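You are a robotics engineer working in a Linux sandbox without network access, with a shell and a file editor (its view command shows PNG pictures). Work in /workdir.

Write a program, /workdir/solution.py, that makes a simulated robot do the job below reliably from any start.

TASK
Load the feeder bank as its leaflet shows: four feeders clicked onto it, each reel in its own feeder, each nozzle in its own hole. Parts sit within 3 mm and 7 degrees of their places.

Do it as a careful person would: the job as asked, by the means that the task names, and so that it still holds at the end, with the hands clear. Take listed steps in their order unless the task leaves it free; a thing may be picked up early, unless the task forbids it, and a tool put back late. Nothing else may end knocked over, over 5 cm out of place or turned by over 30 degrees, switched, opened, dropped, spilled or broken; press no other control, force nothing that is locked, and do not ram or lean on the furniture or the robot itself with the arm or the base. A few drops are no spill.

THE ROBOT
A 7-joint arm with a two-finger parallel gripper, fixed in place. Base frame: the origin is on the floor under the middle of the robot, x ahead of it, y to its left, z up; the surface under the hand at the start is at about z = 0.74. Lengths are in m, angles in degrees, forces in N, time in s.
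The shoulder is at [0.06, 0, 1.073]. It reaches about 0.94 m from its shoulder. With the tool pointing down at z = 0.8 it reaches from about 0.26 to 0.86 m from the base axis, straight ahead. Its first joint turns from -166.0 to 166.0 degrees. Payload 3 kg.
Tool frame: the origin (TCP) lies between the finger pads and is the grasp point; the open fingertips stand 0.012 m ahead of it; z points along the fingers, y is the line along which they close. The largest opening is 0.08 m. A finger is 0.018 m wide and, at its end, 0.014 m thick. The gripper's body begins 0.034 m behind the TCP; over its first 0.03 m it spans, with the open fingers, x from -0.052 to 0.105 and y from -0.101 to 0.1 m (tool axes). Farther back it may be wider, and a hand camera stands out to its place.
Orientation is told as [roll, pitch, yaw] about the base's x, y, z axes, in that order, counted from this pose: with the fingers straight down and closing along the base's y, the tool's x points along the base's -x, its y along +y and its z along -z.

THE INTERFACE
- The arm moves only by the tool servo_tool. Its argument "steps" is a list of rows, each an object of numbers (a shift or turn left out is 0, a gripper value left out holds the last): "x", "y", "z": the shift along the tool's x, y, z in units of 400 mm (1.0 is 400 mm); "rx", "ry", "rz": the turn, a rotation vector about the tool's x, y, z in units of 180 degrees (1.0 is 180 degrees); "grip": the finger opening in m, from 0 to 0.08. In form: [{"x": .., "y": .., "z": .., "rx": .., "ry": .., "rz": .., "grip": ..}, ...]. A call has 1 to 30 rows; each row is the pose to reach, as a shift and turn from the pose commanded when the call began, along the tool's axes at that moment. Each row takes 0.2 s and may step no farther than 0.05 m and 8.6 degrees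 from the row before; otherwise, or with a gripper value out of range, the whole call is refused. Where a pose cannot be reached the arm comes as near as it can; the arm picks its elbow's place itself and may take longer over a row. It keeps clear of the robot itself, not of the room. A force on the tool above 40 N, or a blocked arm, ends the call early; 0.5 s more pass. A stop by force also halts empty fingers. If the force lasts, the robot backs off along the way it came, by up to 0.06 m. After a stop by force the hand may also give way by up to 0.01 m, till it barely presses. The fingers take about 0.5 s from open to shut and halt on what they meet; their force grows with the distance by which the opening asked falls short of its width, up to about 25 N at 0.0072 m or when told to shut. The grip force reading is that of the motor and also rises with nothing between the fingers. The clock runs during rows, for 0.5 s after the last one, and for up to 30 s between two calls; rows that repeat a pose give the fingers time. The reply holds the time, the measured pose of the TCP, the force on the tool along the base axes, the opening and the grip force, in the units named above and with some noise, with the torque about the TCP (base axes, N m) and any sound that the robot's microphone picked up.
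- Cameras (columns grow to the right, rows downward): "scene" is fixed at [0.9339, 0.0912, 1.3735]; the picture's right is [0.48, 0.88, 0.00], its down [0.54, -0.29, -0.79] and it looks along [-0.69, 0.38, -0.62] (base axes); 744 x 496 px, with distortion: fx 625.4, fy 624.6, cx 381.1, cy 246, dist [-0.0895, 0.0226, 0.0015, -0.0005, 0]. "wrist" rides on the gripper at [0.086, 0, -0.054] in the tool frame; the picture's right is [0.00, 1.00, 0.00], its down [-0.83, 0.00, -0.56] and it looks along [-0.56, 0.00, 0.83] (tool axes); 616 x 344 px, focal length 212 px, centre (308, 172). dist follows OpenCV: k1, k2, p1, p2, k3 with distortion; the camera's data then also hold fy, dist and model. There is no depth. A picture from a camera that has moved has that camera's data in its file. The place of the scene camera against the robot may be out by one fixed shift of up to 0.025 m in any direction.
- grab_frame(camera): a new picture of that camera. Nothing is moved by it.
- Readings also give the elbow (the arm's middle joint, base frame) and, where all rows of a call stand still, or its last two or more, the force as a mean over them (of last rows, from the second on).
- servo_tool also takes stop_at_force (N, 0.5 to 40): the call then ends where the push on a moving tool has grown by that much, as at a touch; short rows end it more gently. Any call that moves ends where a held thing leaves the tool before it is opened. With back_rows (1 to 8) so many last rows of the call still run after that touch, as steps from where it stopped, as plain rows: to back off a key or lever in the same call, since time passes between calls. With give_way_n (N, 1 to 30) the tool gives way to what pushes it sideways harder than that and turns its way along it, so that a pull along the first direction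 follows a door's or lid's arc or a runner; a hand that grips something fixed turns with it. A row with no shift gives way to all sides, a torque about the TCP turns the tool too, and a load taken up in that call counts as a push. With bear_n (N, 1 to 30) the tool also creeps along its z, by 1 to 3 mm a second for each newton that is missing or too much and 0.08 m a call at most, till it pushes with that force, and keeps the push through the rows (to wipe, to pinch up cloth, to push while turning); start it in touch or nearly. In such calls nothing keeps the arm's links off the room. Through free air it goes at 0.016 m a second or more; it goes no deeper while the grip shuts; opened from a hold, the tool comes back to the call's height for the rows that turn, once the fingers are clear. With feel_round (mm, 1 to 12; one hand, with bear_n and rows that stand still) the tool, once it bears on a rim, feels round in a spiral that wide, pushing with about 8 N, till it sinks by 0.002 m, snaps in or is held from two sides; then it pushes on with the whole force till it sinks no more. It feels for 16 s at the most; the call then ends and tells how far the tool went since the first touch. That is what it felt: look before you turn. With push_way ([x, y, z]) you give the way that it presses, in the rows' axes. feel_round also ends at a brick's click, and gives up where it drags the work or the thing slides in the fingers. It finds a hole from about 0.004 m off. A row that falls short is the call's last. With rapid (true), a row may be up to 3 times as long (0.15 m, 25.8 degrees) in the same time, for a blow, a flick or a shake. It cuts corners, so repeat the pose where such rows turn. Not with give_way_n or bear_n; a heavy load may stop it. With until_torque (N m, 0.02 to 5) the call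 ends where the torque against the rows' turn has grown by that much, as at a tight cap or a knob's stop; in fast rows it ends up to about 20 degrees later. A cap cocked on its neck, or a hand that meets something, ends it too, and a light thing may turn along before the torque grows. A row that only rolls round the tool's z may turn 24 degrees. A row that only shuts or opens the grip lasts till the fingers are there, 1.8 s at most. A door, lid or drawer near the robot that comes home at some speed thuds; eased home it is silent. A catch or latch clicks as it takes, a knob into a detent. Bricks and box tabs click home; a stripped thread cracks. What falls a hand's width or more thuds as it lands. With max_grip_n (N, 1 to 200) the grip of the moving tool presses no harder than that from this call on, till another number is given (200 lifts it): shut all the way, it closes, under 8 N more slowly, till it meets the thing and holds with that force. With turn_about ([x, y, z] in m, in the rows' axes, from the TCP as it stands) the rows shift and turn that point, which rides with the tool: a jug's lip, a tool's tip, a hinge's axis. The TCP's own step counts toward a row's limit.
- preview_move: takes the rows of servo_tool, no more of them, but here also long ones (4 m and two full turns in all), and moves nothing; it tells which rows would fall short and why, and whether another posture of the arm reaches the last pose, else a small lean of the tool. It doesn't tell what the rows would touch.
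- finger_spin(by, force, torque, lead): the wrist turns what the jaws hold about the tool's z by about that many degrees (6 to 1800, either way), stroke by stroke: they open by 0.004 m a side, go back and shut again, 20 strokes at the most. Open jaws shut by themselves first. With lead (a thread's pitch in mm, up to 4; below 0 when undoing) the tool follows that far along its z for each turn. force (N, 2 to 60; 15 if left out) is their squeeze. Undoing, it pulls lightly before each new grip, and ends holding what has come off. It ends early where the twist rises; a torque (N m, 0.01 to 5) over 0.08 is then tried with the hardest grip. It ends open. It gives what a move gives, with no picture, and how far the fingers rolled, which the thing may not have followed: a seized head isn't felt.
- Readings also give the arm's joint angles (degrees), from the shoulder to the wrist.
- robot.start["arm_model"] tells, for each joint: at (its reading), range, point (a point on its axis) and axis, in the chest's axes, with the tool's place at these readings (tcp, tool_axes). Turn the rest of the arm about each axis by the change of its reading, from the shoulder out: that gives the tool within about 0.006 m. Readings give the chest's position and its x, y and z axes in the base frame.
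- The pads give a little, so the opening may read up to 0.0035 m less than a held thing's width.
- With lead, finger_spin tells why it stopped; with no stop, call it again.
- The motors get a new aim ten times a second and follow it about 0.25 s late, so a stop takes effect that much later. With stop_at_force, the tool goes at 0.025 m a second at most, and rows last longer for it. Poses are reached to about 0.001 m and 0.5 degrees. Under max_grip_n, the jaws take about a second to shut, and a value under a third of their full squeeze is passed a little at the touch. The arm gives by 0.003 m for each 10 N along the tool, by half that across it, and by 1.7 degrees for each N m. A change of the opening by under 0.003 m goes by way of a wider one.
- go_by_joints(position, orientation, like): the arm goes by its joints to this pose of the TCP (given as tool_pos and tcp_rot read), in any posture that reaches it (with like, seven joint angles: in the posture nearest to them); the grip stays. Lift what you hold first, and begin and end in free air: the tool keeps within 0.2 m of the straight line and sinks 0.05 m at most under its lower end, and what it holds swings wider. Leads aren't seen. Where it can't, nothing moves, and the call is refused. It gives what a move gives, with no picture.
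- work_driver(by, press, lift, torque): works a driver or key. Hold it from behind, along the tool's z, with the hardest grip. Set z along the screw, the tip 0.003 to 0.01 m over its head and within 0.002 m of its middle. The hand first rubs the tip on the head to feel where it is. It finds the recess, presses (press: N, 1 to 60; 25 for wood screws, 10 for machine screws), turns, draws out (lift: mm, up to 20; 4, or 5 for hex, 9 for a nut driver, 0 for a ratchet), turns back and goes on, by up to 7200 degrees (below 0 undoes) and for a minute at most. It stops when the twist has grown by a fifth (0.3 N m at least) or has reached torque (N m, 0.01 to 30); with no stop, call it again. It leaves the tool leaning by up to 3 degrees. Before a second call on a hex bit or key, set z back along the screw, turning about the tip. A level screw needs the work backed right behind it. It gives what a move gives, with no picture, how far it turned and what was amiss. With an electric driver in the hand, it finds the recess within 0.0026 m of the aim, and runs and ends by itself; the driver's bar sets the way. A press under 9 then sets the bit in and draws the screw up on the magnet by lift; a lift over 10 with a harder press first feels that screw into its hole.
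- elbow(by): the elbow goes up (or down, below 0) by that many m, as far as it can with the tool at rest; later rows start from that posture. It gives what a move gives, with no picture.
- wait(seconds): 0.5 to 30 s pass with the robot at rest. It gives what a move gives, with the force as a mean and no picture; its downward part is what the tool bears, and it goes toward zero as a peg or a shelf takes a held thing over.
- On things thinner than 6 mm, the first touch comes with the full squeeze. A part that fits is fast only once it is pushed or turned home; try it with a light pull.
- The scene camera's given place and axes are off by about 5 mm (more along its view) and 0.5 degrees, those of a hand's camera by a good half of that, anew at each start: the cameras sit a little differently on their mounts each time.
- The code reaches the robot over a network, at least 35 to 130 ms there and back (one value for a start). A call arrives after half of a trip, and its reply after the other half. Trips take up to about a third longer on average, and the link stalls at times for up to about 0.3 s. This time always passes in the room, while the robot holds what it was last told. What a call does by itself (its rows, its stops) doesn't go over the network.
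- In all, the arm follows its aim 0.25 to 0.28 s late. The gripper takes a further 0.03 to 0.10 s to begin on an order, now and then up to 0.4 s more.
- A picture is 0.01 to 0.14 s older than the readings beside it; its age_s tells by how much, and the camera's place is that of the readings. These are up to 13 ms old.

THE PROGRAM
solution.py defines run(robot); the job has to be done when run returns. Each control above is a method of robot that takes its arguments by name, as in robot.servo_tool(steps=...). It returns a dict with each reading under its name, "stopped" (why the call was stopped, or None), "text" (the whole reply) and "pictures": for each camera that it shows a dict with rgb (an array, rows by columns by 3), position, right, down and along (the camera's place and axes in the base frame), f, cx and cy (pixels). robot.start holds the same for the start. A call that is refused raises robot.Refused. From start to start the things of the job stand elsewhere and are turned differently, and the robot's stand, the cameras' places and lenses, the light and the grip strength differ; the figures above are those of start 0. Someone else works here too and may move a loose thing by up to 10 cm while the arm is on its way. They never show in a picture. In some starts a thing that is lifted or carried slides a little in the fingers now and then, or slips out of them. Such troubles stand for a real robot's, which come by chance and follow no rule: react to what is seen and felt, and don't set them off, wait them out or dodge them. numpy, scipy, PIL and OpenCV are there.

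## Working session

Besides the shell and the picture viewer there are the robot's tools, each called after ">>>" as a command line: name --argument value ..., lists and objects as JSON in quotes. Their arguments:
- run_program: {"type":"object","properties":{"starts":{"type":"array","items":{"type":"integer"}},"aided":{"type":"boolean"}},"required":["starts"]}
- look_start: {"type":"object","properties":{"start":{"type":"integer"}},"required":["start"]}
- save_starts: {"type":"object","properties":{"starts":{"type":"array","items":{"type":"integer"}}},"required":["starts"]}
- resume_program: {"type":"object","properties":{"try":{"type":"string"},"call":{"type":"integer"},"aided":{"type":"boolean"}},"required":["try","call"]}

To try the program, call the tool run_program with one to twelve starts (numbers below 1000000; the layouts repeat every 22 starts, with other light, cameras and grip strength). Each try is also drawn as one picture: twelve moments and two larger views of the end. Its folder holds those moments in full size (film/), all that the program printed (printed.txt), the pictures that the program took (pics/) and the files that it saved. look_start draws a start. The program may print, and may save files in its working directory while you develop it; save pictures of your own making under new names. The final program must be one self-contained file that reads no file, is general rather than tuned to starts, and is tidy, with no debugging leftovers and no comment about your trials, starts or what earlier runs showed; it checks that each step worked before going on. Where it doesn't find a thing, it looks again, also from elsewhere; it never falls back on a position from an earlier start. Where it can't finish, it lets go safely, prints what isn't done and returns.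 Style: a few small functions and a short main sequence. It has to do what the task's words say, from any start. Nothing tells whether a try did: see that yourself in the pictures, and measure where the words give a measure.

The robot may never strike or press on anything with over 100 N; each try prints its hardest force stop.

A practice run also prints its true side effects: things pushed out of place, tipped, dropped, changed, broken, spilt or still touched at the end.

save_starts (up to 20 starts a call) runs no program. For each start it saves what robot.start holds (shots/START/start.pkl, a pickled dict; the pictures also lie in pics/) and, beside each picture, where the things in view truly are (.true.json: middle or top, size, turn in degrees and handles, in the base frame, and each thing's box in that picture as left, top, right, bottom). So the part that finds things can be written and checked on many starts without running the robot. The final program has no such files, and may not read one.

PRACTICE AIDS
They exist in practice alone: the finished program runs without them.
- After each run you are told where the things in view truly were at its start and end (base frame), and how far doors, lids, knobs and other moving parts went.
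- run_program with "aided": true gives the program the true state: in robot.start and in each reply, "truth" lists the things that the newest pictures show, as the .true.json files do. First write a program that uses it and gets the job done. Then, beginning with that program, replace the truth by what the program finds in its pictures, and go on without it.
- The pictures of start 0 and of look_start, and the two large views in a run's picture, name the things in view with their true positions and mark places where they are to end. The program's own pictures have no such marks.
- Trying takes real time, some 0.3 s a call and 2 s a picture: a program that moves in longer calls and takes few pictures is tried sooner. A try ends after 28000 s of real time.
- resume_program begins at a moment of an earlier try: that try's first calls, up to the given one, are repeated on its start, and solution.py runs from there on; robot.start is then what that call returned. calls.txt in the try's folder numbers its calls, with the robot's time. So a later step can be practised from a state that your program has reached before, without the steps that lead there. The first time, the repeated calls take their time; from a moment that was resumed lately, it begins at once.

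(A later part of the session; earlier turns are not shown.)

```bash
cd /workdir; cat dev/geo.py dev/boxes.py dev/kin.py dev/arm.py
```

```text
import contextlib
import copy
import dataclasses
import itertools
import re
import warnings
from collections import Counter, namedtuple

import cv2
import numpy as np
from scipy.spatial.transform import Rotation

MM = 0.001
TABLE = 0.74


def shift(x=0.0, y=0.0, z=0.0):
    pose = np.eye(4)
    pose[:3, 3] = x, y, z
    return pose


def turn(x=0.0, y=0.0, z=0.0):
    """The turn by a rotation vector in degrees."""
    pose = np.eye(4)
    pose[:3, :3] = cv2.Rodrigues(np.radians([float(x), float(y), float(z)]))[0]
    return pose


def inv(pose):
    return np.linalg.inv(pose)


def apply(pose, points):
    return np.asarray(points) @ pose[:3, :3].T + pose[:3, 3]


def rotvec(pose):
    return np.degrees(cv2.Rodrigues(pose[:3, :3])[0][:, 0])


def heading(vector):
    return np.degrees(np.arctan2(vector[1], vector[0]))


def level(pose, rest):
    """The pose set flat on the table, resting in a given way."""
    return shift(*pose[:2, 3], TABLE) @ turn(z=heading(pose[:3, 0])) @ rest


DOWN = turn(y=180)


def box(x, y, z):
    """A box between the given limits (mm), as a pose whose axes are as long as its half sides."""
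    limits = np.array([x, y, z], float) * MM
    return shift(*limits.mean(1)) @ np.diag([*np.ptp(limits, axis=1) / 2, 1])


def gaps(these, those, exact=30):
    """How far (mm) each of these boxes stays from the nearest of those; only a lower bound beyond `exact`."""
    a, b = np.array(these)[:, None, :3], np.array(those)[None, :, :3]
    apart = (np.abs(a[..., 3] - b[..., 3]) - np.abs(a[..., :3]).sum(-1) - np.abs(b[..., :3]).sum(-1)).max(-1)
    i, j = np.nonzero(apart < exact * MM)
    a, b = a[i, 0].swapaxes(1, 2), b[0, j].swapaxes(1, 2)
    sides = np.concatenate([a[:, :3], b[:, :3]], 1)
    axes = np.concatenate([sides, np.cross(a[:, :3, None], b[:, None, :3]).reshape(-1, 9, 3)], 1)
    axes /= np.linalg.norm(axes, axis=2, keepdims=True) + 1e-15
    spans = np.abs(axes @ sides.swapaxes(1, 2)).sum(2)
    apart[i, j] = np.where(spans > 1e-4, np.abs(axes @ (b - a)[:, 3, :, None])[..., 0] - spans, -1).max(1)
    return apart.min(1) / MM


TABLE_TOP = shift(z=TABLE) @ box((-1500, 1500), (-1500, 1500), (-500, 0))
HAND = [box((-24, 24), (-101, 101), (-65, -34)), box((-32, 32), (-105, 105), (-150, -65)),
        box((-52, -24), (-19, 19), (-80, -34)), box((66, 106), (-17, 17), (-80, -35)),
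        box((24, 80), (-8, 8), (-105, -58)), box((-55, 55), (-60, 60), (-200, -100)),
        box((-70, 70), (-70, 70), (-290, -170))]


def fingers(opening):
    half = opening / MM / 2
    return [box((-9, 9), (side * half, side * (half + thick)), length)
            for side in (-1, 1) for thick, length in ((14, (-8, 13)), (19, (-18, -8)), (27, (-34, -18)))]


class Chain:
    """The arm's kinematics, from the model that the robot gives."""

    def __init__(self, start):
        model = start["arm_model"]
        chest = shift(*start["chest position"])
        chest[:3, :3] = np.transpose(start["chest axes"])
        self.zero = np.array(model["at"])
        self.low, self.high = np.transpose(model["range"]) + [[3], [-3]]
        self.points = np.c_[apply(chest, model["point"]), np.ones(7)]
        self.axes = np.array(model["axis"]) @ chest[:3, :3].T
        self.axes /= np.linalg.norm(self.axes, axis=1, keepdims=True)
        self.twists = np.zeros((7, 4, 4))
        self.twists[:, :3, :3] = np.cross(np.eye(3), self.axes[:, None])
        self.twists[:, :3, 3] = np.cross(self.points[:, :3], self.axes)
        self.tool = chest @ shift(*model["tcp"])
        self.tool[:3, :3] = Rotation.from_matrix(chest[:3, :3] @ np.transpose(model["tool_axes"])).as_matrix()

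    def forward(self, joints):
        """The tool's pose, and a point on each joint's axis and that axis."""
        angles = np.radians(joints - self.zero)[:, None, None]
        steps = np.eye(4) + np.sin(angles) * self.twists + (1 - np.cos(angles)) * self.twists @ self.twists
        links = np.array(list(itertools.accumulate(steps, np.matmul)))[:, :3]
        return (np.r_[links[-1], [[0, 0, 0, 1]]] @ self.tool, (links @ self.points[..., None])[..., 0],
                (links[..., :3] @ self.axes[..., None])[..., 0])

    def solve(self, goal, near=None):
        """Joint angles for a tool pose, elbow up or close to `near`; None if out of reach."""
        bearing = heading(goal[:3, 3] - self.points[0, :3])
        roll = bearing - heading(goal[:3, 1]) + 90
        middle = (self.low[6] + self.high[6]) / 2
        joints = np.array([bearing, 20, 0, 115, 0, 50, (roll - middle + 180) % 360 - 180 + middle] if near is None else near)
        for _ in range(40):
            joints = np.clip(joints, self.low, self.high)
            pose, points, axes = self.forward(joints)
            error = np.r_[(goal - pose)[:3, 3] / MM, 3 * rotvec(goal @ inv(pose))]
            if np.abs(error).max() < 0.05:
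                return joints
            ease = np.array([.3, 1, .2, 1, .4, 1, 1]) * np.clip(self.slack(joints) / 15, 0.1, 1)
            slope = np.r_[np.radians(np.cross(axes, pose[:3, 3] - points)).T / MM, 3 * axes.T] * ease
            step = ease * (slope.T @ np.linalg.solve(slope @ slope.T + 0.01 * np.eye(6), error))
            joints = joints + step / max(1, np.abs(step).max() / 25)
        return None

    def slack(self, joints):
        return np.minimum(joints - self.low, self.high - joints)

    def forearm(self, joints):
        elbow, wrist = self.forward(joints)[1][[3, 5]]
        frame = shift(*elbow)
        frame[:3, :3] = np.linalg.svd([wrist - elbow])[2].T
        length = (wrist - elbow) @ frame[:3, 0] / MM
        return frame @ box((0, length + 60 * np.sign(length)), (-70, 70), (-70, 70))

    def strain(self, joints):
        """Grows as the joints near their limits and the elbow straightens."""
        return np.maximum(1 - self.slack(joints) / 15, 0).sum() + max(0, 55 - joints[3]) / 10 + abs(joints[2]) / 90


class Trouble(Exception):
    """A step did not work out."""


class Arm:
    """Moves the tool, and keeps track of what it holds and of how many feeders it has heard click in and not out."""

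    GIVE = np.array([0.15, 0.15, 0.3]) * MM

    def __init__(self, robot):
        self.robot, self.chain, self.clicks = robot, Chain(robot.start), 0
        self.held = self.grasp = self.origin = None
        self.note(robot.start)

    def note(self, reply):
        self.pose = shift(*reply["tool_pos"])
        self.pose[:3, :3] = Rotation.from_euler("xyz", reply["tcp_rot"], degrees=True).as_matrix()
        self.pose = self.pose @ DOWN
        self.opening, self.force = reply["gripper_width"], np.array(reply["force"])
        self.joints, self.stopped = np.array(reply["joint angles"]), reply["stopped"]
        heard = " ".join(re.findall("heard.*", reply["text"]))
        self.clicks += heard.count("snap") - heard.count("pop")
        if self.held:
            self.held.pose = self.pose @ inv(self.grasp.pose)
            if self.opening < self.grasp.width - 4 * MM or "left the tool" in (self.stopped or ""):
                lost, self.held = self.held, None
                raise Trouble(f"the {lost.name} is not between the fingers")

    def bulk(self):
        """The boxes that ride with the tool, in its frame."""
        return HAND + fingers(self.opening) + (self.held.boxes(inv(self.grasp.pose)) if self.held else [])

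    def jump(self, goal, joints=None):
        """Goes to a pose by the joints, which lands more exactly than a straight line does."""
        joints = self.chain.solve(goal, self.joints) if joints is None else joints
        if joints is None:
            raise Trouble("a pose is out of reach")
        with warnings.catch_warnings(action="ignore"):
            angles = Rotation.from_matrix((goal @ DOWN)[:3, :3]).as_euler("xyz", degrees=True)
        self.note(self.robot.go_by_joints(position=goal[:3, 3].tolist(), orientation=angles.tolist(),
                                          like=joints.tolist()))
        if self.stopped:
            raise Trouble("the arm was stopped on its way")

    def creep(self, goal, step=0.005):
        """Goes straight to a pose in short exact steps, and tells whether nothing was in the way."""
        way = (goal - self.pose)[:3, 3]
        for left in np.linspace(1, 0, int(np.linalg.norm(way) / step + 0.9) + 1)[1:]:
            self.jump(shift(*-way * left) @ goal)
            if np.linalg.norm(self.force) > 6:
                return False
        return True

    def slide(self, way, step=0.005, **options):
        """Shifts the tool smoothly along a way given in the base's axes, and tells whether it ran to its end."""
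        count = min(29, int(np.linalg.norm(way) / step)) + 1
        row = np.array(way) @ self.pose[:3, :3] / 0.4 / count
        self.note(self.robot.servo_tool(steps=[dict(zip("xyz", (row * k).tolist())) for k in range(1, count + 1)],
                                        **options))
        return not self.stopped

    def bear(self, force, depth):
        """Sinks slowly, by a given depth at most, until it pushes with a force."""
        self.slide([0, 0, -depth], 0.001, stop_at_force=force)

    def feel(self):
        """Feels round on a rim for the hole, and sinks into it."""
        self.note(self.robot.servo_tool(steps=[{}] * 10, bear_n=10, feel_round=4, push_way=(-self.pose[2, :3]).tolist()))

    def ease(self, load):
        """Takes all strain off the arm but a downward load (N)."""
        axes = self.pose[:3, :3]
        self.slide(axes @ (self.GIVE * ((self.force - [0, 0, load]) @ axes)))

    def grip(self, opening):
        self.note(self.robot.servo_tool(steps=[{"grip": float(min(opening, 0.08))}] * 2, max_grip_n=60))

    def raised(self, pose, height, near):
        """The pose lifted to a height, drawn in as far as the reach demands, and its joint angles."""
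        for inward in np.arange(0, 0.15, 0.02):
            lifted = shift(*-inward * pose[:2, 3], max(height - pose[2, 3], 0)) @ pose
            joints = self.chain.solve(lifted, near)
            if joints is not None:
                return lifted, joints
        raise Trouble("the hand cannot be raised")

    def clears(self, start, end, obstacles):
        """Whether the swing between two postures keeps well clear of the obstacles."""
        riding = self.bulk()
        for joints in np.linspace(start, end, int(np.abs(end - start).max() / 2) + 2):
            pose = self.chain.forward(joints)[0]
            if gaps([pose @ part for part in riding] + [self.chain.forearm(joints)], obstacles).min() < 25:
                return False
        return True

    def travel(self, goal, obstacles):
        """Goes up as far as the obstacles demand, across, and down to a pose in free air."""
        posture = self.chain.solve(goal)
        for height in np.arange(0.84, 1.25, 0.03):
            (top, start), (over, end) = self.raised(self.pose, height, self.joints), self.raised(goal, height, posture)
            if self.clears(start, end, obstacles + [TABLE_TOP]):
                self.creep(top, 0.06)
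                for joints in np.linspace(start, end, int(np.abs(end - start).max() / 45) + 2)[1:]:
                    self.jump(self.chain.forward(joints)[0], joints)
                if self.creep(goal, 0.04):
                    return
                break
        raise Trouble("the way is blocked")
```

```bash
cd /workdir; cat dev/shapes.py dev/see.py
```

```text
# marks: convex parts, each with the channel that shows its outline; boxes: its bulk; rests: how it can lie on a level
Shape = namedtuple("Shape", "marks boxes rests")


def block(x, y, z):
    return np.array(list(itertools.product(x, y, z)), float) * MM


def disc(radius, z, x=0, y=0):
    rim = radius * np.exp(1j * np.radians(np.arange(0, 360, 10)))
    return np.array([(x + p.real, y + p.imag, height) for height in z for p in rim]) * MM


def slab(width, depth, height):
    size = (-width / 2, width / 2), (-depth / 2, depth / 2), (-height, 0)
    return Shape([("grey", block(*size)), ("dark", block(*size))], [box(*size)], [shift(z=height * MM)])


def reel(colour):
    return Shape([(colour, apply(turn(y=90), disc(50, flange))) for flange in ((-5.5, -4.5), (4.5, 5.5))],
                 [box((-5.5, 5.5), (-10, 10), (-10, 10))]
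                 + [turn(x=angle) @ box((-5.5, 5.5), (-47, 47), (-20, 20)) for angle in range(0, 180, 45)],
                 [shift(z=0.051), shift(z=0.0055) @ turn(y=90)])


def nozzle(colour):
    return Shape([(colour, disc(7.8, (10, 18))), ("light", disc(4, (31,))), ("dark", np.r_[disc(1, (0,)), disc(3, (10,))])],
                 [box((-7, 7), (-7, 7), (10, 18)), box((-4, 4), (-4, 4), (6, 32)), box((-2, 2), (-2, 2), (0, 6))],
                 [np.eye(4), shift(y=0.0154, z=0.0127) @ turn(x=106)])


LANES = (-54, -18, 18, 54)
SIDES = (-1, 1)
LEAN = turn(x=-28.4)
SHAPES = {
    "bank": Shape([("grey", block((-78, 78), (-95, 95), (0,)))]
                  + [("dark", disc(radius, (0,), x, -79)) for x in (-24, 24) for radius in (7.8, 2.8)]
                  + [("dark", disc(radius, (0,), x, y)) for x in LANES for radius, y in ((2.6, -42), (1.8, 58))],
                  [box((-78, 78), (-95, 95), (-22, 0))], [shift(z=0.022)]),
    "leaflet": Shape([("white", apply(LEAN, block((-210, 210), (0,), (0, 297))))],
                     [LEAN @ box((-210, 210), (0, 4), (0, 297)), LEAN @ box((-210, 210), (0, 90), (0, 220))], [np.eye(4)]),
    "feeder stand": slab(140, 170, 13),
    "reel stand": slab(136, 186, 23),
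    "feeder": Shape([("light", block((-4.5, 4.5), (-71.2, -41), (46,)))]
                    + [("dark", block((side * 8.4,), (-75, -32.7), (12.5, 45.5))) for side in SIDES]
                    + [("grey", block((side * 9,), (-74.5, 76), (0, 44.5))) for side in SIDES]
                    + [("light", block((side * 7.3, side * 9.2), (-33, 76), (43.5,))) for side in SIDES],
                    [box((-9, 9), (-75, 76), (0, 44)), box((-8.5, 8.5), (-76, -33), (12, 46))]
                    + [box((-2.5, 2.5), (y - 2.5, y + 2.5), (-8, 0)) for y in (-55, 45)],
                    [shift(z=0.076) @ turn(x=-90) @ shift(z=-0.022)]
                    + [shift(z=0.009) @ turn(y=side * 90) @ shift(z=-0.022) for side in SIDES]),
    **{colour + " reel": reel(colour) for colour in ("blue", "red", "yellow", "white")},
    **{colour + " nozzle": nozzle(colour) for colour in ("green", "orange")},
}


PLACES = ([("feeder", shift(x * MM, 0.013)) for x in (-18, 18, -54, 54)]
          + [(colour + " reel", shift(x * MM, 0.0345, 0.062))
             for colour, x in (("white", -18), ("blue", -54), ("yellow", 54), ("red", 18))]
          + [(colour + " nozzle", shift(x * MM, -0.079, -0.010)) for colour, x in (("green", -24), ("orange", 24))])


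def on_its_side(shape, pose):
    return shape is SHAPES["feeder"] and abs(pose[2, 0]) > 0.7


def marks(shape, pose):
    """The shape's marks in a pose. A feeder's metal side shows bright only while it faces up."""
    found = shape.marks
    if on_its_side(shape, pose):
        side = (9 * np.sign(pose[2, 0]),)
        found = found[1:5] + [("light", block(side, (-32, 76), (0, 44.5))), ("light", block(side, (-74.5, -32), (0, 12)))]
    return [(channel, apply(pose, corners)) for channel, corners in found]


class Thing:
    def __init__(self, name, pose):
        self.name, self.kind, self.shape, self.pose = name, name.split()[-1], SHAPES[name], pose
        self.support = self.in_view = 0

    def boxes(self, pose=None):
        return [(self.pose if pose is None else pose) @ part for part in self.shape.boxes]

    def middle(self):
        return self.boxes()[0][:3, 3]


MAT = np.array([0.665, 0.935, 0.79])
HUES = {"red": (20, 12, 0.15), "orange": (57, 8, 0.2), "yellow": (78, 7, 0.25), "green": (168, 12, 0.38),
        "blue": (255, 20, 0.1)}
CHROMA = np.array([1 + 0.5j, -1 + 0.5j, -1j])


def mat_colour(rgb):
    """The colour of the green mat in this light; None if little of it shows."""
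    green = np.abs(np.log(rgb + 8.0) @ CHROMA + 0.33) < 0.2
    return np.median(rgb[green], 0) if green.mean() > 0.03 else None


def channels(rgb, mat):
    """Brightness and how much each pixel looks like each colour, with the mat as the reference."""
    log = np.log(cv2.GaussianBlur(rgb.astype("f4"), (0, 0), 0.5) * (MAT / mat) + 0.065)
    light, chroma = log.mean(-1) / 0.35, log @ CHROMA
    found = {"light": light, "dark": -light, "grey": np.clip(1.15 - np.abs(chroma) / 0.27, 0, 1),
             "mat": np.clip(2 - np.abs(chroma + 0.33) / 0.06, 0, 1),
             "white": np.clip(1.6 - np.abs(chroma - 0.02 - 0.1j) / 0.06, 0, 1) * np.clip(light + 2.5, 0, 1)}
    for name, (hue, width, least) in HUES.items():
        off = np.abs(np.angle(chroma * np.exp(-1j * np.radians(hue)), deg=True))
        found[name] = np.clip((np.abs(chroma) - least) / 0.3, 0, 1) * np.clip(2 - off / width, 0, 1)
    return {name: image.astype("f4") for name, image in found.items()}


class View:
    """A picture from the hand's camera, blank where the hand is in the way."""

    def __init__(self, picture, hand, opening, mount, mat):
        self.hand, self.pose, self.focal = hand, hand @ mount, picture["f"]
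        self.centre = np.array([picture["cx"], picture["cy"]]) - 0.5
        self.images = channels(picture["rgb"], mat)
        blank = np.zeros(picture["rgb"].shape[:2], "u1")
        for part in fingers(opening):
            corners = self.project(apply(hand @ part, block(*[(-1000, 1000)] * 3)))
            cv2.fillConvexPoly(blank, cv2.convexHull(corners.astype("i4")), 1)
        blank[-24:] = 1
        for image in self.images.values():
            image[cv2.dilate(blank, np.ones((9, 9))) > 0] = np.nan

    def project(self, points):
        local = apply(inv(self.pose), points)
        return (self.focal * local[..., :2] / np.maximum(local[..., 2:], 0.005) + self.centre).astype("f4")

    def sample(self, channel, points):
        return cv2.remap(self.images[channel], self.project(points), None, cv2.INTER_LINEAR, borderValue=np.nan)

    def flatten(self, channel, cells, size):
        """The channel on a plane, given as the matrix that takes (column, row, 1) to a point in the room."""
        lens = np.c_[np.eye(3, 2) * self.focal, [*self.centre, 1]]
        return cv2.warpPerspective(self.images[channel], lens @ inv(self.pose)[:3] @ cells, (size, size),
                                   flags=cv2.INTER_LINEAR | cv2.WARP_INVERSE_MAP, borderValue=np.nan)


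def hidden(points, eye, boxes):
    """Which points lie behind one of the boxes."""
    boxes = np.array(boxes)
    back = inv(boxes)
    reach = np.maximum(1 - 1.2 * MM / np.linalg.norm(boxes[:, :3, :3], axis=1), 0.1)[:, None]
    start = points @ back[:, :3, :3].swapaxes(1, 2) + back[:, None, :3, 3]
    way = (eye - points) @ back[:, :3, :3].swapaxes(1, 2) + 1e-12
    ends = np.sort([(-reach - start) / way, (reach - start) / way], axis=0)
    return (np.maximum(ends[0].max(-1), 0) < np.minimum(ends[1].min(-1), 1)).any(0)


def outline(corners, eye, spacing):
    """Points along a convex part's outline as seen from the eye, and the way inward at each."""
    rays = corners - eye
    frame = np.linalg.svd(rays.mean(0)[None])[2]
    flat = rays @ frame[1:].T / np.abs(rays @ frame[:1].T)
    ring = corners[cv2.convexHull(flat.astype("f4"), returnPoints=False)[:, 0]]
    sides = np.roll(ring, -1, 0) - ring
    lengths = np.linalg.norm(sides, axis=1)
    count = int(np.clip(lengths.sum() / spacing, 8, 60))
    along = np.interp((np.arange(count) + 0.5) / count * lengths.sum(), np.r_[0, lengths.cumsum()], range(len(ring) + 1))
    side = along.astype(int)
    points = ring[side] + sides[side] * (along % 1)[:, None]
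    inward = np.cross(sides[side], points - eye)
    inward *= np.sign(((corners.mean(0) - points) * inward).sum(1, keepdims=True) + 1e-18)
    return points, inward / np.linalg.norm(inward, axis=1, keepdims=True)


def edges(thing, view, others, reach):
    """Rows of: a point of the outline, the way inward, how far that way the picture has the edge, its strength."""
    eye, rows, steps = view.pose[:3, 3], [], np.linspace(-1, 1, 21)
    for channel, corners in marks(thing.shape, thing.pose):
        points, inward = outline(corners, eye, 3 * MM)
        pixel = np.linalg.norm(points - eye, axis=1) / view.focal
        span = np.maximum(reach, 2.5 * pixel)
        line = points[:, None] + inward[:, None] * (span[:, None] * steps)[..., None]
        tap = (inward * np.maximum(pixel, reach / 5)[:, None])[:, None]
        rise = view.sample(channel, line + tap) - view.sample(channel, line - tap)
        weight = np.nan_to_num(np.maximum(rise, 0) + 1e-6) * (1 - 0.6 * steps ** 2)
        near = np.abs(steps - steps[weight.argmax(1), None]) < 0.35
        peak = np.nan_to_num(np.maximum(rise, 0) + 1e-6) ** 2 * near
        offset = span * (peak @ steps) / (peak.sum(1) + 1e-20)
        strength = np.clip(np.where(near, rise, -1).max(1) / 0.7, 0, 1)
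        rows.append(np.c_[points, inward, offset, strength, pixel][np.isfinite(rise[:, 7:14]).all(1)])
    rows = np.concatenate(rows)
    rows[:, 7] = np.nan_to_num(rows[:, 7])
    return rows[~hidden(rows[:, :3], eye, thing.boxes() + others)]


def nudge(step):
    return shift(*step[:3]) @ turn(*np.degrees(step[3:]))


FLAT = (20, 20, 0.3, 0.1, 0.1, 15)
FREE = (20, 20, 5, 5, 5, 15)


def fit(thing, views, others, spread=FLAT, reach=8, mount_spread=(0,) * 6, frame=np.eye(4)):
    """Moves the thing onto its edges in the views, and returns the share of its outline that they confirm.

    The spreads (mm, degrees) tell how far the thing, along the frame's axes, and the camera's mount may be off.
    """
    scale = np.r_[spread, mount_spread] * np.tile(np.repeat([MM, np.radians(1)], 3), 2)
    middle = shift(*thing.middle() - frame[:3, 3]) @ frame
    start, mount, state = thing.pose, inv(views[0].hand) @ views[0].pose, np.zeros(12)
    for span in np.geomspace(reach, 1.5, 5) * MM:
        rows = [edges(thing, view, others, span) for view in views]
        slopes = []
        for view, seen in zip(views, rows):
            points, inward, axes = seen[:, :3], seen[:, 3:6], view.pose[:3, :3]
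            slopes.append(np.c_[inward @ frame[:3, :3], np.cross(points - thing.middle(), inward) @ frame[:3, :3],
                                -inward @ axes, -np.cross(points - view.pose[:3, 3], inward) @ axes])
        offset, strength, pixel = np.concatenate(rows)[:, 6:].T
        slopes, step = np.concatenate(slopes) * scale, np.zeros(12)
        for noise in np.geomspace(np.maximum(span, pixel), np.maximum(span / 4, pixel / 2), 5):
            weight = strength ** 2 / (1 + ((offset - slopes @ step) / noise) ** 2) ** 2 / (2 * noise) ** 2
            step = np.linalg.solve(slopes.T * weight @ slopes + np.eye(12), slopes.T @ (weight * offset) - state)
        state += step
        thing.pose = middle @ nudge((state * scale)[:6]) @ inv(middle) @ start
        for view in views:
            view.pose = view.hand @ mount @ nudge((state * scale)[6:])
    close = np.abs(offset - slopes @ step) < np.maximum(pixel, MM)
    thing.support, thing.in_view = (strength * close).sum() / (len(offset) + 15), len(offset)
    return thing.support


class Map:
    """The views laid over one another on level planes round a point of the table."""

    CELL = 3 * MM
    MARGIN = 84

    def __init__(self, views, centre, radius):
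        self.views, self.planes, self.size = views, {}, int(2 * radius / self.CELL)
        self.corner = np.array([centre[0] - radius, centre[1] - radius, TABLE])
        self.reachable = np.hypot(*np.indices((self.size,) * 2) * self.CELL + self.corner[:2, None, None]) < 1.0

    def plane(self, channel, level):
        if (channel, level) not in self.planes:
            origin = self.corner + np.array([-self.MARGIN, -self.MARGIN, level]) * self.CELL
            cells = np.c_[[0, self.CELL, 0, 0], [self.CELL, 0, 0, 0], [*origin, 1]]
            layers = np.array([view.flatten(channel, cells, self.size + 2 * self.MARGIN) for view in self.views])
            self.planes[channel, level] = np.nansum(layers, 0) / np.maximum(np.isfinite(layers).sum(0, "f4"), 1)
        return self.planes[channel, level]

    def window(self, channel, i, j, level):
        i, j = i + self.MARGIN, j + self.MARGIN
        return self.plane(channel, level)[i:i + self.size, j:j + self.size]

    def guesses(self, shape, rest, count, others):
        """The likeliest poses, clear of the other boxes, of a shape that rests in a given way."""
        names, pairs = [], []
        for eye in np.array([(0, 0, 4), (2, 1, 3), (-1, 2, 3), (-2, -1, 3), (1, -2, 3)]) * 0.1:
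            for channel, corners in marks(shape, rest):
                points, inward = outline(corners, eye, 20 * MM)
                depth = np.minimum(((corners.mean(0) - points) * inward).sum(1, keepdims=True), 3.5 * MM)
                seen = ~hidden(points, eye, [rest @ part for part in shape.boxes]) & (points[:, 2] < 0.12)
                pairs += list(np.stack([points + depth * inward, points - 3.5 * MM * inward], 1)[seen])
                names += [channel] * seen.sum()
        pairs, found = np.array(pairs), []
        chosen = np.linspace(0, len(names) - 1, 100).astype(int)
        for yaw in np.linspace(0, 360, int(np.abs(pairs[..., :2]).max() / MM) // 4 * 4, endpoint=False):
            cells = np.round(apply(turn(z=yaw), pairs) / self.CELL).astype(int).tolist()
            score = sum(np.minimum(self.window(names[k], *cells[k][0]) - self.window(names[k], *cells[k][1]), 0.7)
                        for k in chosen)
            peaks = np.argwhere((score == cv2.dilate(score, np.ones((7, 7)))) & self.reachable)
            for i, j in peaks[np.argsort(-score[tuple(peaks.T)])[:3 * count]]:
                found.append((score[i, j], shift(*self.corner + [i * self.CELL, j * self.CELL, 0]) @ turn(z=yaw) @ rest))
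        kept = []
        for _, pose in sorted(found, key=lambda entry: -entry[0]):
            if len(kept) < count and not any(alike(pose, other, 0.015, 25) for other in kept):
                if gaps([pose @ shape.boxes[0]], others + [TABLE_TOP])[0] > -8:
                    kept.append(pose)
        return kept


def alike(pose, other, distance, angle):
    move = inv(pose) @ other
    return np.linalg.norm(move[:3, 3]) < distance and np.trace(move) - 2 > 2 * np.cos(np.radians(angle))
```

```bash
cd /workdir; cat dev/scene.py dev/plan.py
```

```text
STOCK = {"bank": 1, "leaflet": 1, "feeder stand": 1, "reel stand": 1, **Counter(name for name, _ in PLACES)}
SURE = {"bank": 0.45, "leaflet": 0.35, "stand": 0.44, "feeder": 0.38, "reel": 0.42, "nozzle": 0.42}
SLOTS = {"feeder": ("feeder stand", shift()), "reel": ("reel stand", shift(y=0.031, z=0.03))}
RING = [(0.52, -25, 0), (0.52, 0, 0), (0.52, 25, 0), (0.74, 18, 180), (0.74, 0, 180), (0.74, -18, 180)]
MOUNT = (5, 5, 8, 0.5, 0.5, 0.5)
UNSEEN = shift(z=TABLE) @ box((-1500, 1500), (-1500, 1500), (0, 280))


def overhead(radius, bearing, yaw=0):
    return turn(z=bearing) @ shift(radius, 0, TABLE + 0.33) @ turn(z=yaw) @ DOWN


def sure(thing):
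    """The share of its outline that has to show for a thing to count as found."""
    return 0.52 if on_its_side(thing.shape, thing.pose) else SURE[thing.kind]


class Scene:
    """The things on the table, as the hand's camera has shown them."""

    def __init__(self, arm):
        self.arm, self.things, self.views = arm, [], []
        self.bank = self.map = self.mat = None
        self.calibrated = False
        picture = arm.robot.start["pictures"]["wrist"]
        camera = shift(*picture["position"])
        camera[:3, :3] = np.transpose([picture[axis] for axis in ("right", "down", "along")])
        self.mount = inv(arm.pose) @ camera

    def named(self, name):
        return [thing for thing in self.things if thing.name == name]

    def bulk(self, *but):
        return [part for thing in self.things if thing not in but for part in thing.boxes()]

    def cores(self):
        return [thing.boxes()[0] for thing in self.things] + [TABLE_TOP]

    def snap(self):
        reply = self.arm.robot.grab_frame(camera="wrist")
        self.arm.note(reply)
        picture = reply["pictures"]["wrist"]
        if self.mat is None:
            self.mat = mat_colour(picture["rgb"])
        return View(picture, self.arm.pose, self.arm.opening, self.mount, MAT * 150 if self.mat is None else self.mat)

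    def look_from(self, poses, obstacles):
        """Views from those of the poses that the hand can get to."""
        for pose in poses:
            if self.arm.chain.solve(pose) is not None and gaps([pose @ part for part in HAND], obstacles).min() > 30:
                self.arm.travel(pose, obstacles)
                yield self.snap()

    def sweep(self):
        """Looks along the table, outward from the hand's bearing, until the bank shows."""
        bearing, shape = heading(self.arm.pose[:3, 3]), SHAPES["bank"]
        poses = [overhead(radius, bearing + offset) for radius in (0.58, 0.74) for offset in (0, -35, 35, -70, 70)]
        for view in self.look_from(poses, [UNSEEN]):
            for guess in Map([view], self.arm.pose[:2, 3], 0.33).guesses(shape, shape.rests[0], 3, [TABLE_TOP]):
                bank = Thing("bank", guess)
                if fit(bank, [view], [], (20, 20, 10, 0.5, 0.5, 15)) > sure(bank):
                    return Thing("bank", level(bank.pose, shape.rests[0]))
        raise Trouble("the bank is not to be seen")

    def calibrate(self):
        """Works out how the camera sits on the hand: from the bank seen from afar, then from close by."""
        fit(self.bank, self.views, [], FLAT, 10, MOUNT)
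        self.find("leaflet", [])
        poses = [shift(*self.bank.pose[:3, 3]) @ turn(z=heading(self.bank.middle()) + yaw) @ turn(y=pitch) @ DOWN
                 @ shift(z=-0.18) for yaw, pitch in ((180, 0), (90, 30), (-90, 30), (0, 30))]
        obstacles = self.bulk() + [shift(z=-0.13 if self.things else 0) @ UNSEEN]
        self.views += itertools.islice(self.look_from(poses, obstacles), 3)
        for reach in (6, 3):
            self.calibrated = fit(self.bank, self.views, [], FLAT, reach, MOUNT) > 0.6
        if not self.calibrated:
            self.bank, self.things = None, []
            raise Trouble("the views of the bank do not agree")
        self.mount = inv(self.views[0].hand) @ self.views[0].pose
        self.map = Map(self.views, self.bank.pose[:2, 3], 0.46)

    def slots(self, name):
        """The poses in which the bank and the stands would hold a part."""
        poses = [self.bank.pose @ place for part, place in PLACES if part == name]
        stand, place = SLOTS.get(name.split()[-1], (None, None))
        return poses + [holder.pose @ turn(z=yaw) @ shift(x * MM) @ place
                        for holder in self.named(stand) for yaw in (0, 180) for x in (-51, -17, 17, 51)]

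    def accept(self, name, poses, spread, stale, doubt=1.0):
        """Takes in the best of these poses that the views bear out."""
        candidates = [Thing(name, pose) for pose in poses if name in self.missing()]
        for thing in candidates:
            fit(thing, self.views, self.bulk() + stale, spread)
        for thing in sorted(candidates, key=lambda thing: -thing.support / sure(thing)):
            free = gaps(thing.boxes()[:1], self.cores())[0] > -4
            if free and thing.support > doubt * sure(thing) and name in self.missing():
                self.things.append(thing)

    def find(self, name, before):
        """Looks for the things of one name: in the slots, where they were, then on the table and on the bank."""
        shape, part = SHAPES[name], name in dict(PLACES)
        spread, former = FREE if part else FLAT, [thing.pose for thing in before if thing.name == name]
        stale = [bulk for thing in before if thing.name != name and not self.named(thing.name) for bulk in thing.boxes()]
        self.accept(name, self.slots(name), FLAT, stale, 0.8)
        self.accept(name, former, spread, stale, 1.25)
        for height in (0, 0.022) if part else (0,):
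            if name in self.missing():
                guesses = [self.map.guesses(shape, shift(z=height) @ rest, 2 if name == "leaflet" else 6, self.cores())
                           for rest in shape.rests]
                self.accept(name, sum(guesses, former), spread, stale)

    def missing(self):
        return [name for name, count in STOCK.items() if len(self.named(name)) < count]

    def survey(self):
        """Finds all things afresh, and looks again from elsewhere while any is missing."""
        self.arm.grip(0.08)
        self.bank = self.bank or self.sweep()
        before, self.things, self.views = self.things or [self.bank], [], []
        for twist in (0, 70, -70):
            poses = [overhead(radius, heading(self.bank.middle()) + offset, yaw + twist) for radius, offset, yaw in RING]
            self.views += self.look_from(poses, [UNSEEN])
            self.map = Map(self.views, self.bank.pose[:2, 3], 0.46)
            if not self.calibrated:
                self.calibrate()
            for name in self.missing():
                self.find(name, before)
                self.bank = (self.named("bank") or [self.bank])[0]
            if not self.missing():
                return

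    def confirm(self, thing, view, slack=0.005):
        """Fits a thing anew in a close view, which has to show it about where it was thought to be."""
        seen = Thing(thing.name, thing.pose)
        fit(seen, [view], self.bulk(thing), (3, 3, 0.3, 0.1, 0.1, 3), 5)
        if seen.in_view < 12:
            return thing.pose
        if seen.support < 0.65 * sure(thing) or np.linalg.norm(seen.middle() - thing.middle()) > slack:
            raise Trouble(f"the {thing.name} is not where it should be")
        return seen.pose

    def free_spots(self, thing):
        """The roomiest points on the mat within easy reach, each with a cost."""
        mat = (self.map.window("mat", 0, 0, 0) > 0.5).astype("u1")
        room = cv2.distanceTransform(mat, cv2.DIST_L2, 5) * Map.CELL / MM
        cells = np.argwhere(room[::10, ::10] > 25) * 10
        points = self.map.corner + np.c_[cells, 0 * cells[:, 0]] * Map.CELL
        apart = gaps([shift(*point) @ box((-1, 1), (-1, 1), (0, 150)) for point in points], self.bulk(thing), 200)
        costs = 60 / np.clip(np.minimum(apart, room[tuple(cells.T)]), 1, 120) + 60 / np.clip(apart, 1, 200)
        costs += 30 * (np.hypot(*points.T[:2]) - 0.58) ** 2
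        spots = []
        for k in np.argsort(costs):
            if all(np.linalg.norm(points[k] - other) > 0.05 for _, other in spots):
                spots.append((costs[k], points[k]))
        return spots[:8]


@dataclasses.dataclass
class Grasp:
    """The tool's pose in a thing's frame, the thing's width there, and how unwelcome this hold is."""

    pose: np.ndarray
    width: float
    cost: float


Move = namedtuple("Move", "cost thing grasp goal")
BACK = 0.06
HOVER = 0.05
FLIPS = (90, -90)


def across(y, z, lean, flip):
    """The tool's pose where it grips across a thing's x axis, at y and z (mm)."""
    return shift(0, y * MM, z * MM) @ turn(x=lean) @ turn(z=flip) @ DOWN


def dip(lean):
    """How far (mm) a leaning fingertip reaches below the TCP."""
    return 13 * np.cos(np.radians(lean)) + 9 * np.sin(np.radians(abs(lean)))


def usable(name, grasps):
    return [grasp for grasp in grasps
            if gaps([grasp.pose @ part for part in HAND + fingers(grasp.width + 3 * MM)], SHAPES[name].boxes).min() > 0.3]


GRASPS = {
    "feeder": usable("feeder", [
        Grasp(across(y, z, lean, flip), 0.018, abs(y + 5) / 30 + abs(lean) / 30 + abs(z - 41) / 15 + (flip < 0) / 3)
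        for y, z, lean, flip in itertools.product((-45, -25, -5, 15), (45, 41), (-30, -15, 0, 15, 30, 45), FLIPS)] + [
        Grasp(shift(z=0.0225) @ turn(y=90 * side) @ across(y, dip(lean) + lift - 9, lean, flip), 0.045,
              abs(y + 36) / 30 + abs(lean - 25) / 60 + lift / 4)
        for side, y, lean, lift, flip
        in itertools.product(SIDES, (-67, -36, -15, 10, 35, 62), (-15, 5, 18, 30), (1.5, 6, 10), FLIPS)]),
    "reel": [Grasp(turn(x=lean) @ across(0, 41, 0, flip), 0.011, abs(lean) / 30)
             for lean in range(-45, 46, 15) for flip in FLIPS],
    "nozzle": [Grasp(turn(z=spin) @ across(-lean / 7, 21 + dip(lean), lean, flip), 0.008, lean / 25)
               for spin in range(0, 360, 15) for lean, flip in [(0, 90), *itertools.product((20, 40), FLIPS)]]
    + [Grasp(across(0, 14, lean, flip) @ shift(np.sign(flip) * side * MM, 0, -0.008), 0.0155, 2.5 + abs(lean - 55) / 20)
       for lean in (45, 55, 65) for side in (-4, 0, 4) for flip in FLIPS],
}
PRESSES = [Grasp(across(y, 49 + dip(lean), lean, flip), 0, abs(y + 40) / 15 + lean / 20)
           for y in (-40, -52) for lean in (0, 15, 30) for flip in FLIPS]


def play(hand, width, others):
    """The room (m) that each open finger can leave to the thing while it keeps about as much to the others."""
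    room = 0
    for spare, share in ((0.25, 1), (3.2, 1.8), (7, 4), (13, 7)):
        if gaps([hand @ part for part in fingers(width + 2 * spare * MM)], others).min() < 0:
            break
        room = share * MM
    return room


def effort(chain, pose, grasp, others):
    """How awkward it is to hold a thing at this pose; endless where the hand does not fit or cannot reach."""
    hand, solid = pose @ grasp.pose, others + [TABLE_TOP]
    if gaps([hand @ part for part in fingers(grasp.width)], [TABLE_TOP]).min() < 0.3:
        return np.inf
    body = gaps([hand @ shift(z=-back) @ part for back in (0, BACK) for part in HAND], solid).min()
    room = body > 3 and play(hand, grasp.width, others)
    joints = chain.solve(hand) if room else None
    backed = chain.solve(shift(z=0.02) @ hand @ shift(z=-BACK), joints) if joints is not None else None
    if backed is None:
        return np.inf
    wrist = gaps([chain.forearm(joints)] + [hand @ part for part in HAND[-2:]], solid, 60).min()
    if wrist < 12:
        return np.inf
    return MM / room + 10 / min(body, 30) + 30 / min(wrist, 60) - 0.97 + max(chain.strain(joints), chain.strain(backed))


def plan(scene, thing, goals, limit=12, grasps=None):
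    """The cheapest move of a thing to one of the goals, which are (cost, pose); None if none is under the limit."""
    chain, others, best = scene.arm.chain, scene.bulk(thing), None
    goals = sorted(goals, key=lambda goal: goal[0])
    for grasp in sorted(grasps or GRASPS[thing.kind], key=lambda grasp: grasp.cost):
        if not goals or grasp.cost + goals[0][0] > limit:
            break
        eye = (thing.pose @ grasp.pose @ shift(z=-BACK) @ scene.mount)[:3, 3]
        pick_cost = grasp.cost + effort(chain, thing.pose, grasp, others) + hidden(thing.middle()[None], eye, others)[0]
        for goal_cost, goal in goals:
            if pick_cost + goal_cost < limit:
                cost = pick_cost + goal_cost + effort(chain, goal, grasp, others)
                if cost < limit:
                    best, limit = Move(cost, thing, grasp, goal), cost - 0.15
    return best


def seats(scene, thing, place):
    """The poses in which a part fills its place; a reel is to keep its face and its turn where it can."""
    goal = scene.bank.pose @ place
    if thing.kind == "nozzle":
        return [(0, goal @ turn(z=spin)) for spin in range(0, 360, 15)]
    if thing.kind == "reel":
        facing = goal @ turn(z=180 * (thing.pose[:3, 0] @ goal[:3, 0] < 0))
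        return [(flip / 60 + abs(roll) / 5, facing @ turn(z=flip) @ turn(x=roll))
                for flip in (0, 180) for roll in (0, -15, 15, -30, 30)]
    return [(0, goal)]


def stopovers(scene, thing, rest, onward):
    """Poses on free mat in which a part can wait, costed by how well it can be taken on to the onward goals."""
    chain, others = scene.arm.chain, scene.bulk(thing)
    grasps = [grasp for grasp in GRASPS[thing.kind]
              if gaps([shift(z=TABLE) @ rest @ grasp.pose @ part for part in HAND], [TABLE_TOP]).min() > 10]
    costs = [(grasp.cost + effort(chain, onward[0][1], grasp, others), grasp) for grasp in grasps]
    best = [entry for entry in sorted(costs, key=lambda entry: entry[0]) if entry[0] < np.inf][:3]
    goals = []
    for (spot_cost, spot), yaw in itertools.product(scene.free_spots(thing), range(0, 360, 30)):
        pose = shift(*spot) @ turn(z=yaw) @ rest
        if gaps(thing.boxes(pose), others).min() > 20:
            goals.append((spot_cost + min((effort(chain, pose, grasp, others) + cost - best[0][0] for cost, grasp in best),
                                          default=0), pose))
    return goals


def detour(scene, thing, place):
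    """A move that leaves the part upright on free mat, or failing that lying there as it lies now."""
    rests = thing.shape.rests
    for rest in (rests[0], max(rests, key=lambda rest: rest[2, :3] @ thing.pose[2, :3])):
        move = plan(scene, thing, stopovers(scene, thing, rest, seats(scene, thing, place)))
        if move:
            return move
    return None
```

```bash
cd /workdir; cat dev/job.py dev/trace.py
```

```text
def enter(arm, hand, way):
    """Creeps along a way in to a pose, and tries a little to either side where it meets something."""
    for side in (0, 1, -1, 2, -2):
        aim = hand @ shift(y=side * MM)
        arm.jump(shift(*-way) @ aim)
        if arm.creep(aim):
            return
        arm.creep(shift(*-way) @ aim, 0.04)
    raise Trouble("the way in is blocked")


def pick(scene, thing, grasp):
    arm = scene.arm
    opening = grasp.width + 2 * play(thing.pose @ grasp.pose, grasp.width, scene.bulk(thing))
    arm.grip(opening)
    arm.travel(thing.pose @ grasp.pose @ shift(z=-BACK), scene.bulk())
    thing.pose = scene.confirm(thing, scene.snap())
    hand = thing.pose @ grasp.pose
    enter(arm, hand, hand[:3, 2] * 0.03)
    arm.grip(0)
    if abs(arm.opening - grasp.width) > 3 * MM:
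        arm.grip(opening)
        raise Trouble(f"the fingers have not closed on the {thing.name}")
    arm.held, arm.grasp, arm.origin = thing, grasp, thing.pose
    arm.slide([0, 0, 0.03])


def regard(scene, view):
    """Corrects the grasp if the view shows that the held thing has shifted in the fingers."""
    arm, seen = scene.arm, Thing(scene.arm.held.name, scene.arm.held.pose)
    if seen.kind != "reel":
        fit(seen, [view], [], (6, 0.5, 6, 0.3, 8, 0.3), 10, frame=arm.pose)
        if seen.support > 0.5 and not alike(seen.pose, arm.held.pose, 0.002, 2):
            arm.grasp = dataclasses.replace(arm.grasp, pose=inv(seen.pose) @ arm.pose)


def bring(scene, goal):
    """Carries the held thing over a goal, checks the grasp, and gives the view from there."""
    arm = scene.arm
    arm.travel(shift(z=HOVER) @ goal @ arm.grasp.pose, scene.bulk(arm.held))
    view = scene.snap()
    regard(scene, view)
    arm.jump(shift(z=HOVER) @ goal @ arm.grasp.pose)
    return view


def lower(arm, goal):
    """Lowers the held thing until it rests at the goal."""
    enter(arm, shift(z=0.012) @ goal @ arm.grasp.pose, np.array([0, 0, 0.012 - HOVER]))
    arm.bear(3, 0.022)


def insert(arm, goal):
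    """Brings the held thing's pins or tip home in their holes."""
    arm.creep(shift(z=0.02) @ goal @ arm.grasp.pose, 0.015)
    if not arm.creep(shift(z=0.004) @ goal @ arm.grasp.pose, 0.004):
        arm.feel()
    arm.bear(14 if arm.held.kind == "feeder" else 3, 0.014)
    if (arm.held.pose - goal)[2, 3] > 0.004:
        raise Trouble(f"the {arm.held.name} does not go in")


def release(scene, load):
    """Opens the fingers while they still push down a little, and backs off."""
    arm, thing = scene.arm, scene.arm.held
    arm.ease(load)
    arm.held = None
    arm.grip(arm.grasp.width + 2 * max(play(arm.pose, arm.grasp.width, scene.bulk(thing)), 1.6 * MM))
    arm.creep(arm.pose @ shift(z=-0.024), 0.008)
    arm.creep(arm.pose @ shift(z=0.024 - BACK), 0.04)


def set_aside(scene, move):
    pick(scene, move.thing, move.grasp)
    bring(scene, move.goal)
    lower(scene.arm, move.goal)
    release(scene, 1)
    move.thing.pose = shift(*(move.thing.pose - move.goal)[:2, 3]) @ move.goal
    move.thing.pose = scene.confirm(move.thing, scene.snap())


def mount(scene, move):
    arm, thing = scene.arm, move.thing
    pick(scene, thing, move.grasp)
    scene.confirm(scene.bank, bring(scene, move.goal), 0.003)
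    (lower if thing.kind == "reel" else insert)(arm, move.goal)
    release(scene, 5 if thing.kind == "feeder" else 1)
    thing.pose = move.goal
    scene.confirm(thing, scene.snap(), 0.004)


def attempt(action, scene, move):
    """Carries out a move; a grasp that leads to trouble is less likely to be chosen again."""
    move.grasp.cost += 0.6
    action(scene, move)
    move.grasp.cost -= 0.6


def seated(scene, indices):
    """The parts that sit in these places."""
    return [thing for name, place in (PLACES[index] for index in indices) for thing in scene.named(name)
            if np.linalg.norm((scene.bank.pose @ place - thing.pose)[:3, 3]) < 0.005]


def fill(scene, index, done):
    """Fills one place; a part that cannot go there directly is first stood up or moved to free ground."""
    name, place = PLACES[index]
    for _ in range(3):
        loose = [thing for thing in scene.named(name) if thing not in seated(scene, done)]
        for group in ([t for t in loose if t.pose[2, 2] < 0.9], [t for t in loose if t.pose[2, 2] >= 0.9]):
            direct = [move for thing in group if (move := plan(scene, thing, seats(scene, thing, place)))]
            if direct:
                return attempt(mount, scene, min(direct, key=lambda move: move.cost))
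            move = next(filter(None, (detour(scene, thing, place) for thing in group)), None)
            if move:
                attempt(set_aside, scene, move)
                break
        else:
            break
    raise Trouble(f"no {name} can be taken to its place")


def secure(scene, done):
    """Presses on the mounted feeders, the nearest first, until all have been heard to click in."""
    arm, feeders = scene.arm, [thing for thing in seated(scene, done) if thing.kind == "feeder"]
    for feeder in sorted(feeders, key=lambda thing: np.linalg.norm(thing.middle() - arm.pose[:3, 3])):
        if arm.clicks < len(feeders) and (move := plan(scene, feeder, [(0, feeder.pose)], grasps=PRESSES)):
            hand = feeder.pose @ move.grasp.pose
            arm.grip(0)
            arm.travel(hand @ shift(z=-0.03), scene.bulk())
            arm.creep(hand, 0.01)
            arm.bear(18, 0.015)
            arm.creep(hand, 0.02)
            arm.creep(hand @ shift(z=-BACK), 0.03)
    if arm.clicks < len(feeders):
        print("A feeder was pressed home but not heard to click.")
        arm.clicks = len(feeders)


def free_nozzles(scene, done):
    """Moves aside any nozzle that the loaded bank would put out of reach."""
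    later = copy.copy(scene)
    later.things = [thing for thing in scene.things if thing.kind not in ("feeder", "reel")]
    later.things += [Thing(name, scene.bank.pose @ place) for name, place in PLACES if "nozzle" not in name]
    for index, (name, place) in enumerate(PLACES):
        for thing in scene.named(name) if "nozzle" in name and index not in done else []:
            if not plan(later, thing, seats(scene, thing, place), 3) and (move := detour(scene, thing, place)):
                attempt(set_aside, scene, move)


def let_go(scene):
    """Puts back what is in the hand and backs away."""
    arm = scene.arm
    with contextlib.suppress(Trouble, arm.robot.Refused):
        if arm.held:
            arm.slide([0, 0, 0.02])
            bring(scene, arm.origin)
            lower(arm, arm.origin)
    with contextlib.suppress(Trouble, arm.robot.Refused):
        if arm.held:
            arm.slide([0, 0, -0.06], 0.002, stop_at_force=3)
            release(scene, 1)
    arm.held = None
    arm.slide([0, 0, 0.05])


def run(robot):
    scene, done, troubles = Scene(Arm(robot)), set(), Counter()
    while troubles.total() < 12 and max(troubles.values(), default=0) < 3:
        try:
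            scene.survey()
            done = {index for index in done if seated(scene, [index])}
            secure(scene, done)
            if len(done) == len(PLACES):
                break
            free_nozzles(scene, done)
            for index in sorted(set(range(len(PLACES))) - done):
                fill(scene, index, done)
                done.add(index)
                secure(scene, done)
            troubles["a part does not stay in place"] += 1
        except (Trouble, robot.Refused) as trouble:
            print(f"Looking again: {trouble}.")
            troubles[str(trouble), len(done)] += 1
            let_go(scene)
    undone = [name for index, (name, _) in enumerate(PLACES) if index not in done]
    print("Not in place: " + ", ".join(undone) + "." if undone else "The bank is loaded.")


# ---- development tracing (not part of the final program)
import pickle, time, traceback, functools
_log = open("log.txt", "w"); _st = {"t": 0, "n": 0, "truth": [], "snaps": []}
def _L(*a): print(f"{_st['n']:4d} {_st['t']:6.1f}", *a, file=_log, flush=True)
def _v(x, d=1): return "[" + " ".join(f"{v:.{d}f}" for v in np.ravel(x)) + "]"
def _p(P): return _v(P[:3, 3] * 1000) + f" yaw{heading(P[:3, 1]) - 90:.1f} up{_v(P[2, :3], 2)}"
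def _true(thing):
    key = {"feeder": "tape feeder", "reel": "mini reel", "nozzle": "placer nozzle", "bank": "feeder bank"}.get(thing.kind, thing.name)
    c = apply(thing.pose, {"feeder": [0, 0, .019], "nozzle": [0, 0, .016], "bank": [0, 0, -.011]}.get(thing.kind, [0, 0, 0]))
    ts = [t for t in _st["truth"] if t["name"] == key]
    if not ts: return ""
    t = min(ts, key=lambda t: np.linalg.norm(t["centre"] - c))
    return f"TRUE{_v((t['centre'] - c) @ thing.pose[:3, :3] * 1000)} yaw{t['yaw']} tilt{t['tilt']}"
class _Spy:
    def __init__(s, r): s.r, s.start, s.Refused = r, r.start, r.Refused
    def __getattr__(s, name):
        def call(**k):
            _st["n"] += 1
            try: g = getattr(s.r, name)(**k)
            except s.Refused as e: _L("REFUSED", name, str(e)[:200]); raise
            _st["t"] = g.get("t", _st["t"])
            if name == "grab_frame":
                _st["truth"] = g.get("truth", []); _st["pic"] = g["pictures"]["wrist"]; return g
            heard = re.findall("heard.*", g["text"]); F = np.linalg.norm(g["force"])
            off = np.abs(np.subtract(k["like"], g["joint angles"])).max() if "like" in k else 0
            if heard or g["stopped"] or F > 4.5 or "bear_n" in k or off > 12:
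                _L("   .", name[:5], _v(np.array(g["tool_pos"]) * 1000), "F", _v(g["force"]), "w", g["gripper_width"], heard, (g["stopped"] or "")[:110], f"posture off {off:.0f}" if off > 12 else "")
            return g
        return call
def _wrap(owner, name, before=None, after=None):
    f = owner[name] if isinstance(owner, dict) else getattr(owner, name)
    def g(*a, **k):
        if before: before(*a, **k)
        try: r = f(*a, **k)
        except Trouble as e:
            if not hasattr(e, "told"): e.told = 1; _L("TROUBLE", name, e, [x.name for x in traceback.extract_tb(e.__traceback__) if x.name != "g"])
            raise
        if after: after(r, *a, **k)
        return r
    owner.__setitem__(name, g) if isinstance(owner, dict) else setattr(owner, name, g)
def _move(tag):
    def f(scene, m):
        g = m.grasp.pose; H = m.thing.pose @ g; G = m.goal @ g
        _L(tag, m.thing.name, f"cost {m.cost:.1f} w{m.grasp.width * 1000:.0f} g{_v(g[:3, 3] * 1000, 0)} lean {np.degrees(np.arccos(min(1, -H[2, 2]))):.0f}/{np.degrees(np.arccos(min(1, -G[2, 2]))):.0f} to", _v(m.goal[:3, 3] * 1000, 0), f"cpu{time.process_time():.0f}")
    return f
_fit0 = fit
def fit(thing, views, *a, **k):
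    P = thing.pose; r = _fit0(thing, views, *a, **k)
    if len(views) == 1:
        E = inv(P) @ thing.pose; _L("   fit", thing.name, "hand" if "frame" in k else "", f"{r:.2f}/{thing.in_view}", _v(E[:3, 3] * 1000), _v(rotvec(E)), _true(thing))
    return r
def _snapped(view, scene):
    _st["snaps"].append(dict(n=_st["n"], pic={k: v for k, v in _st["pic"].items() if k != "rgb"}, jpg=cv2.imencode(".png", _st["pic"]["rgb"])[1], hand=scene.arm.pose, opening=scene.arm.opening,
        things=[(t.name, t.pose) for t in scene.things], truth=_st["truth"], mat=scene.mat, mount=scene.mount))
def _surveyed(r, scene):
    _L("SURVEY", len(scene.views), "views; missing", scene.missing(), f"cpu{time.process_time():.0f}", *[f"{t.name[:3]}{t.kind[0]}:{t.support:.2f}" for t in scene.things])
    pickle.dump(dict(things=[(t.name, t.pose) for t in scene.things], mat=scene.map.window("mat", 0, 0, 0).copy(), corner=scene.map.corner,
        start={k: v for k, v in scene.arm.robot.start.items() if k != "pictures"}), open(f"world{_st['n']:04d}.pkl", "wb"))
_wrap(globals(), "mount", _move("MOUNT")); _wrap(globals(), "set_aside", _move("ASIDE")); _wrap(globals(), "fill"); _wrap(globals(), "free_nozzles")
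_wrap(globals(), "let_go", lambda s: _L("LET GO", s.arm.held and s.arm.held.name))
_wrap(Scene, "snap", None, _snapped); _wrap(Scene, "survey", None, _surveyed)
_wrap(Scene, "calibrate", None, lambda r, s: _L("mount", _v(s.mount[:3, 3] * 1000), _v(rotvec(s.mount), 2), "bank", _p(s.bank.pose), f"{s.bank.support:.2f}"))
_run = run
def run(robot):
    try: _run(_Spy(robot))
    finally: _L("END", f"cpu{time.process_time():.0f}"); pickle.dump(_st["snaps"], open("snaps.pkl", "wb"))
```

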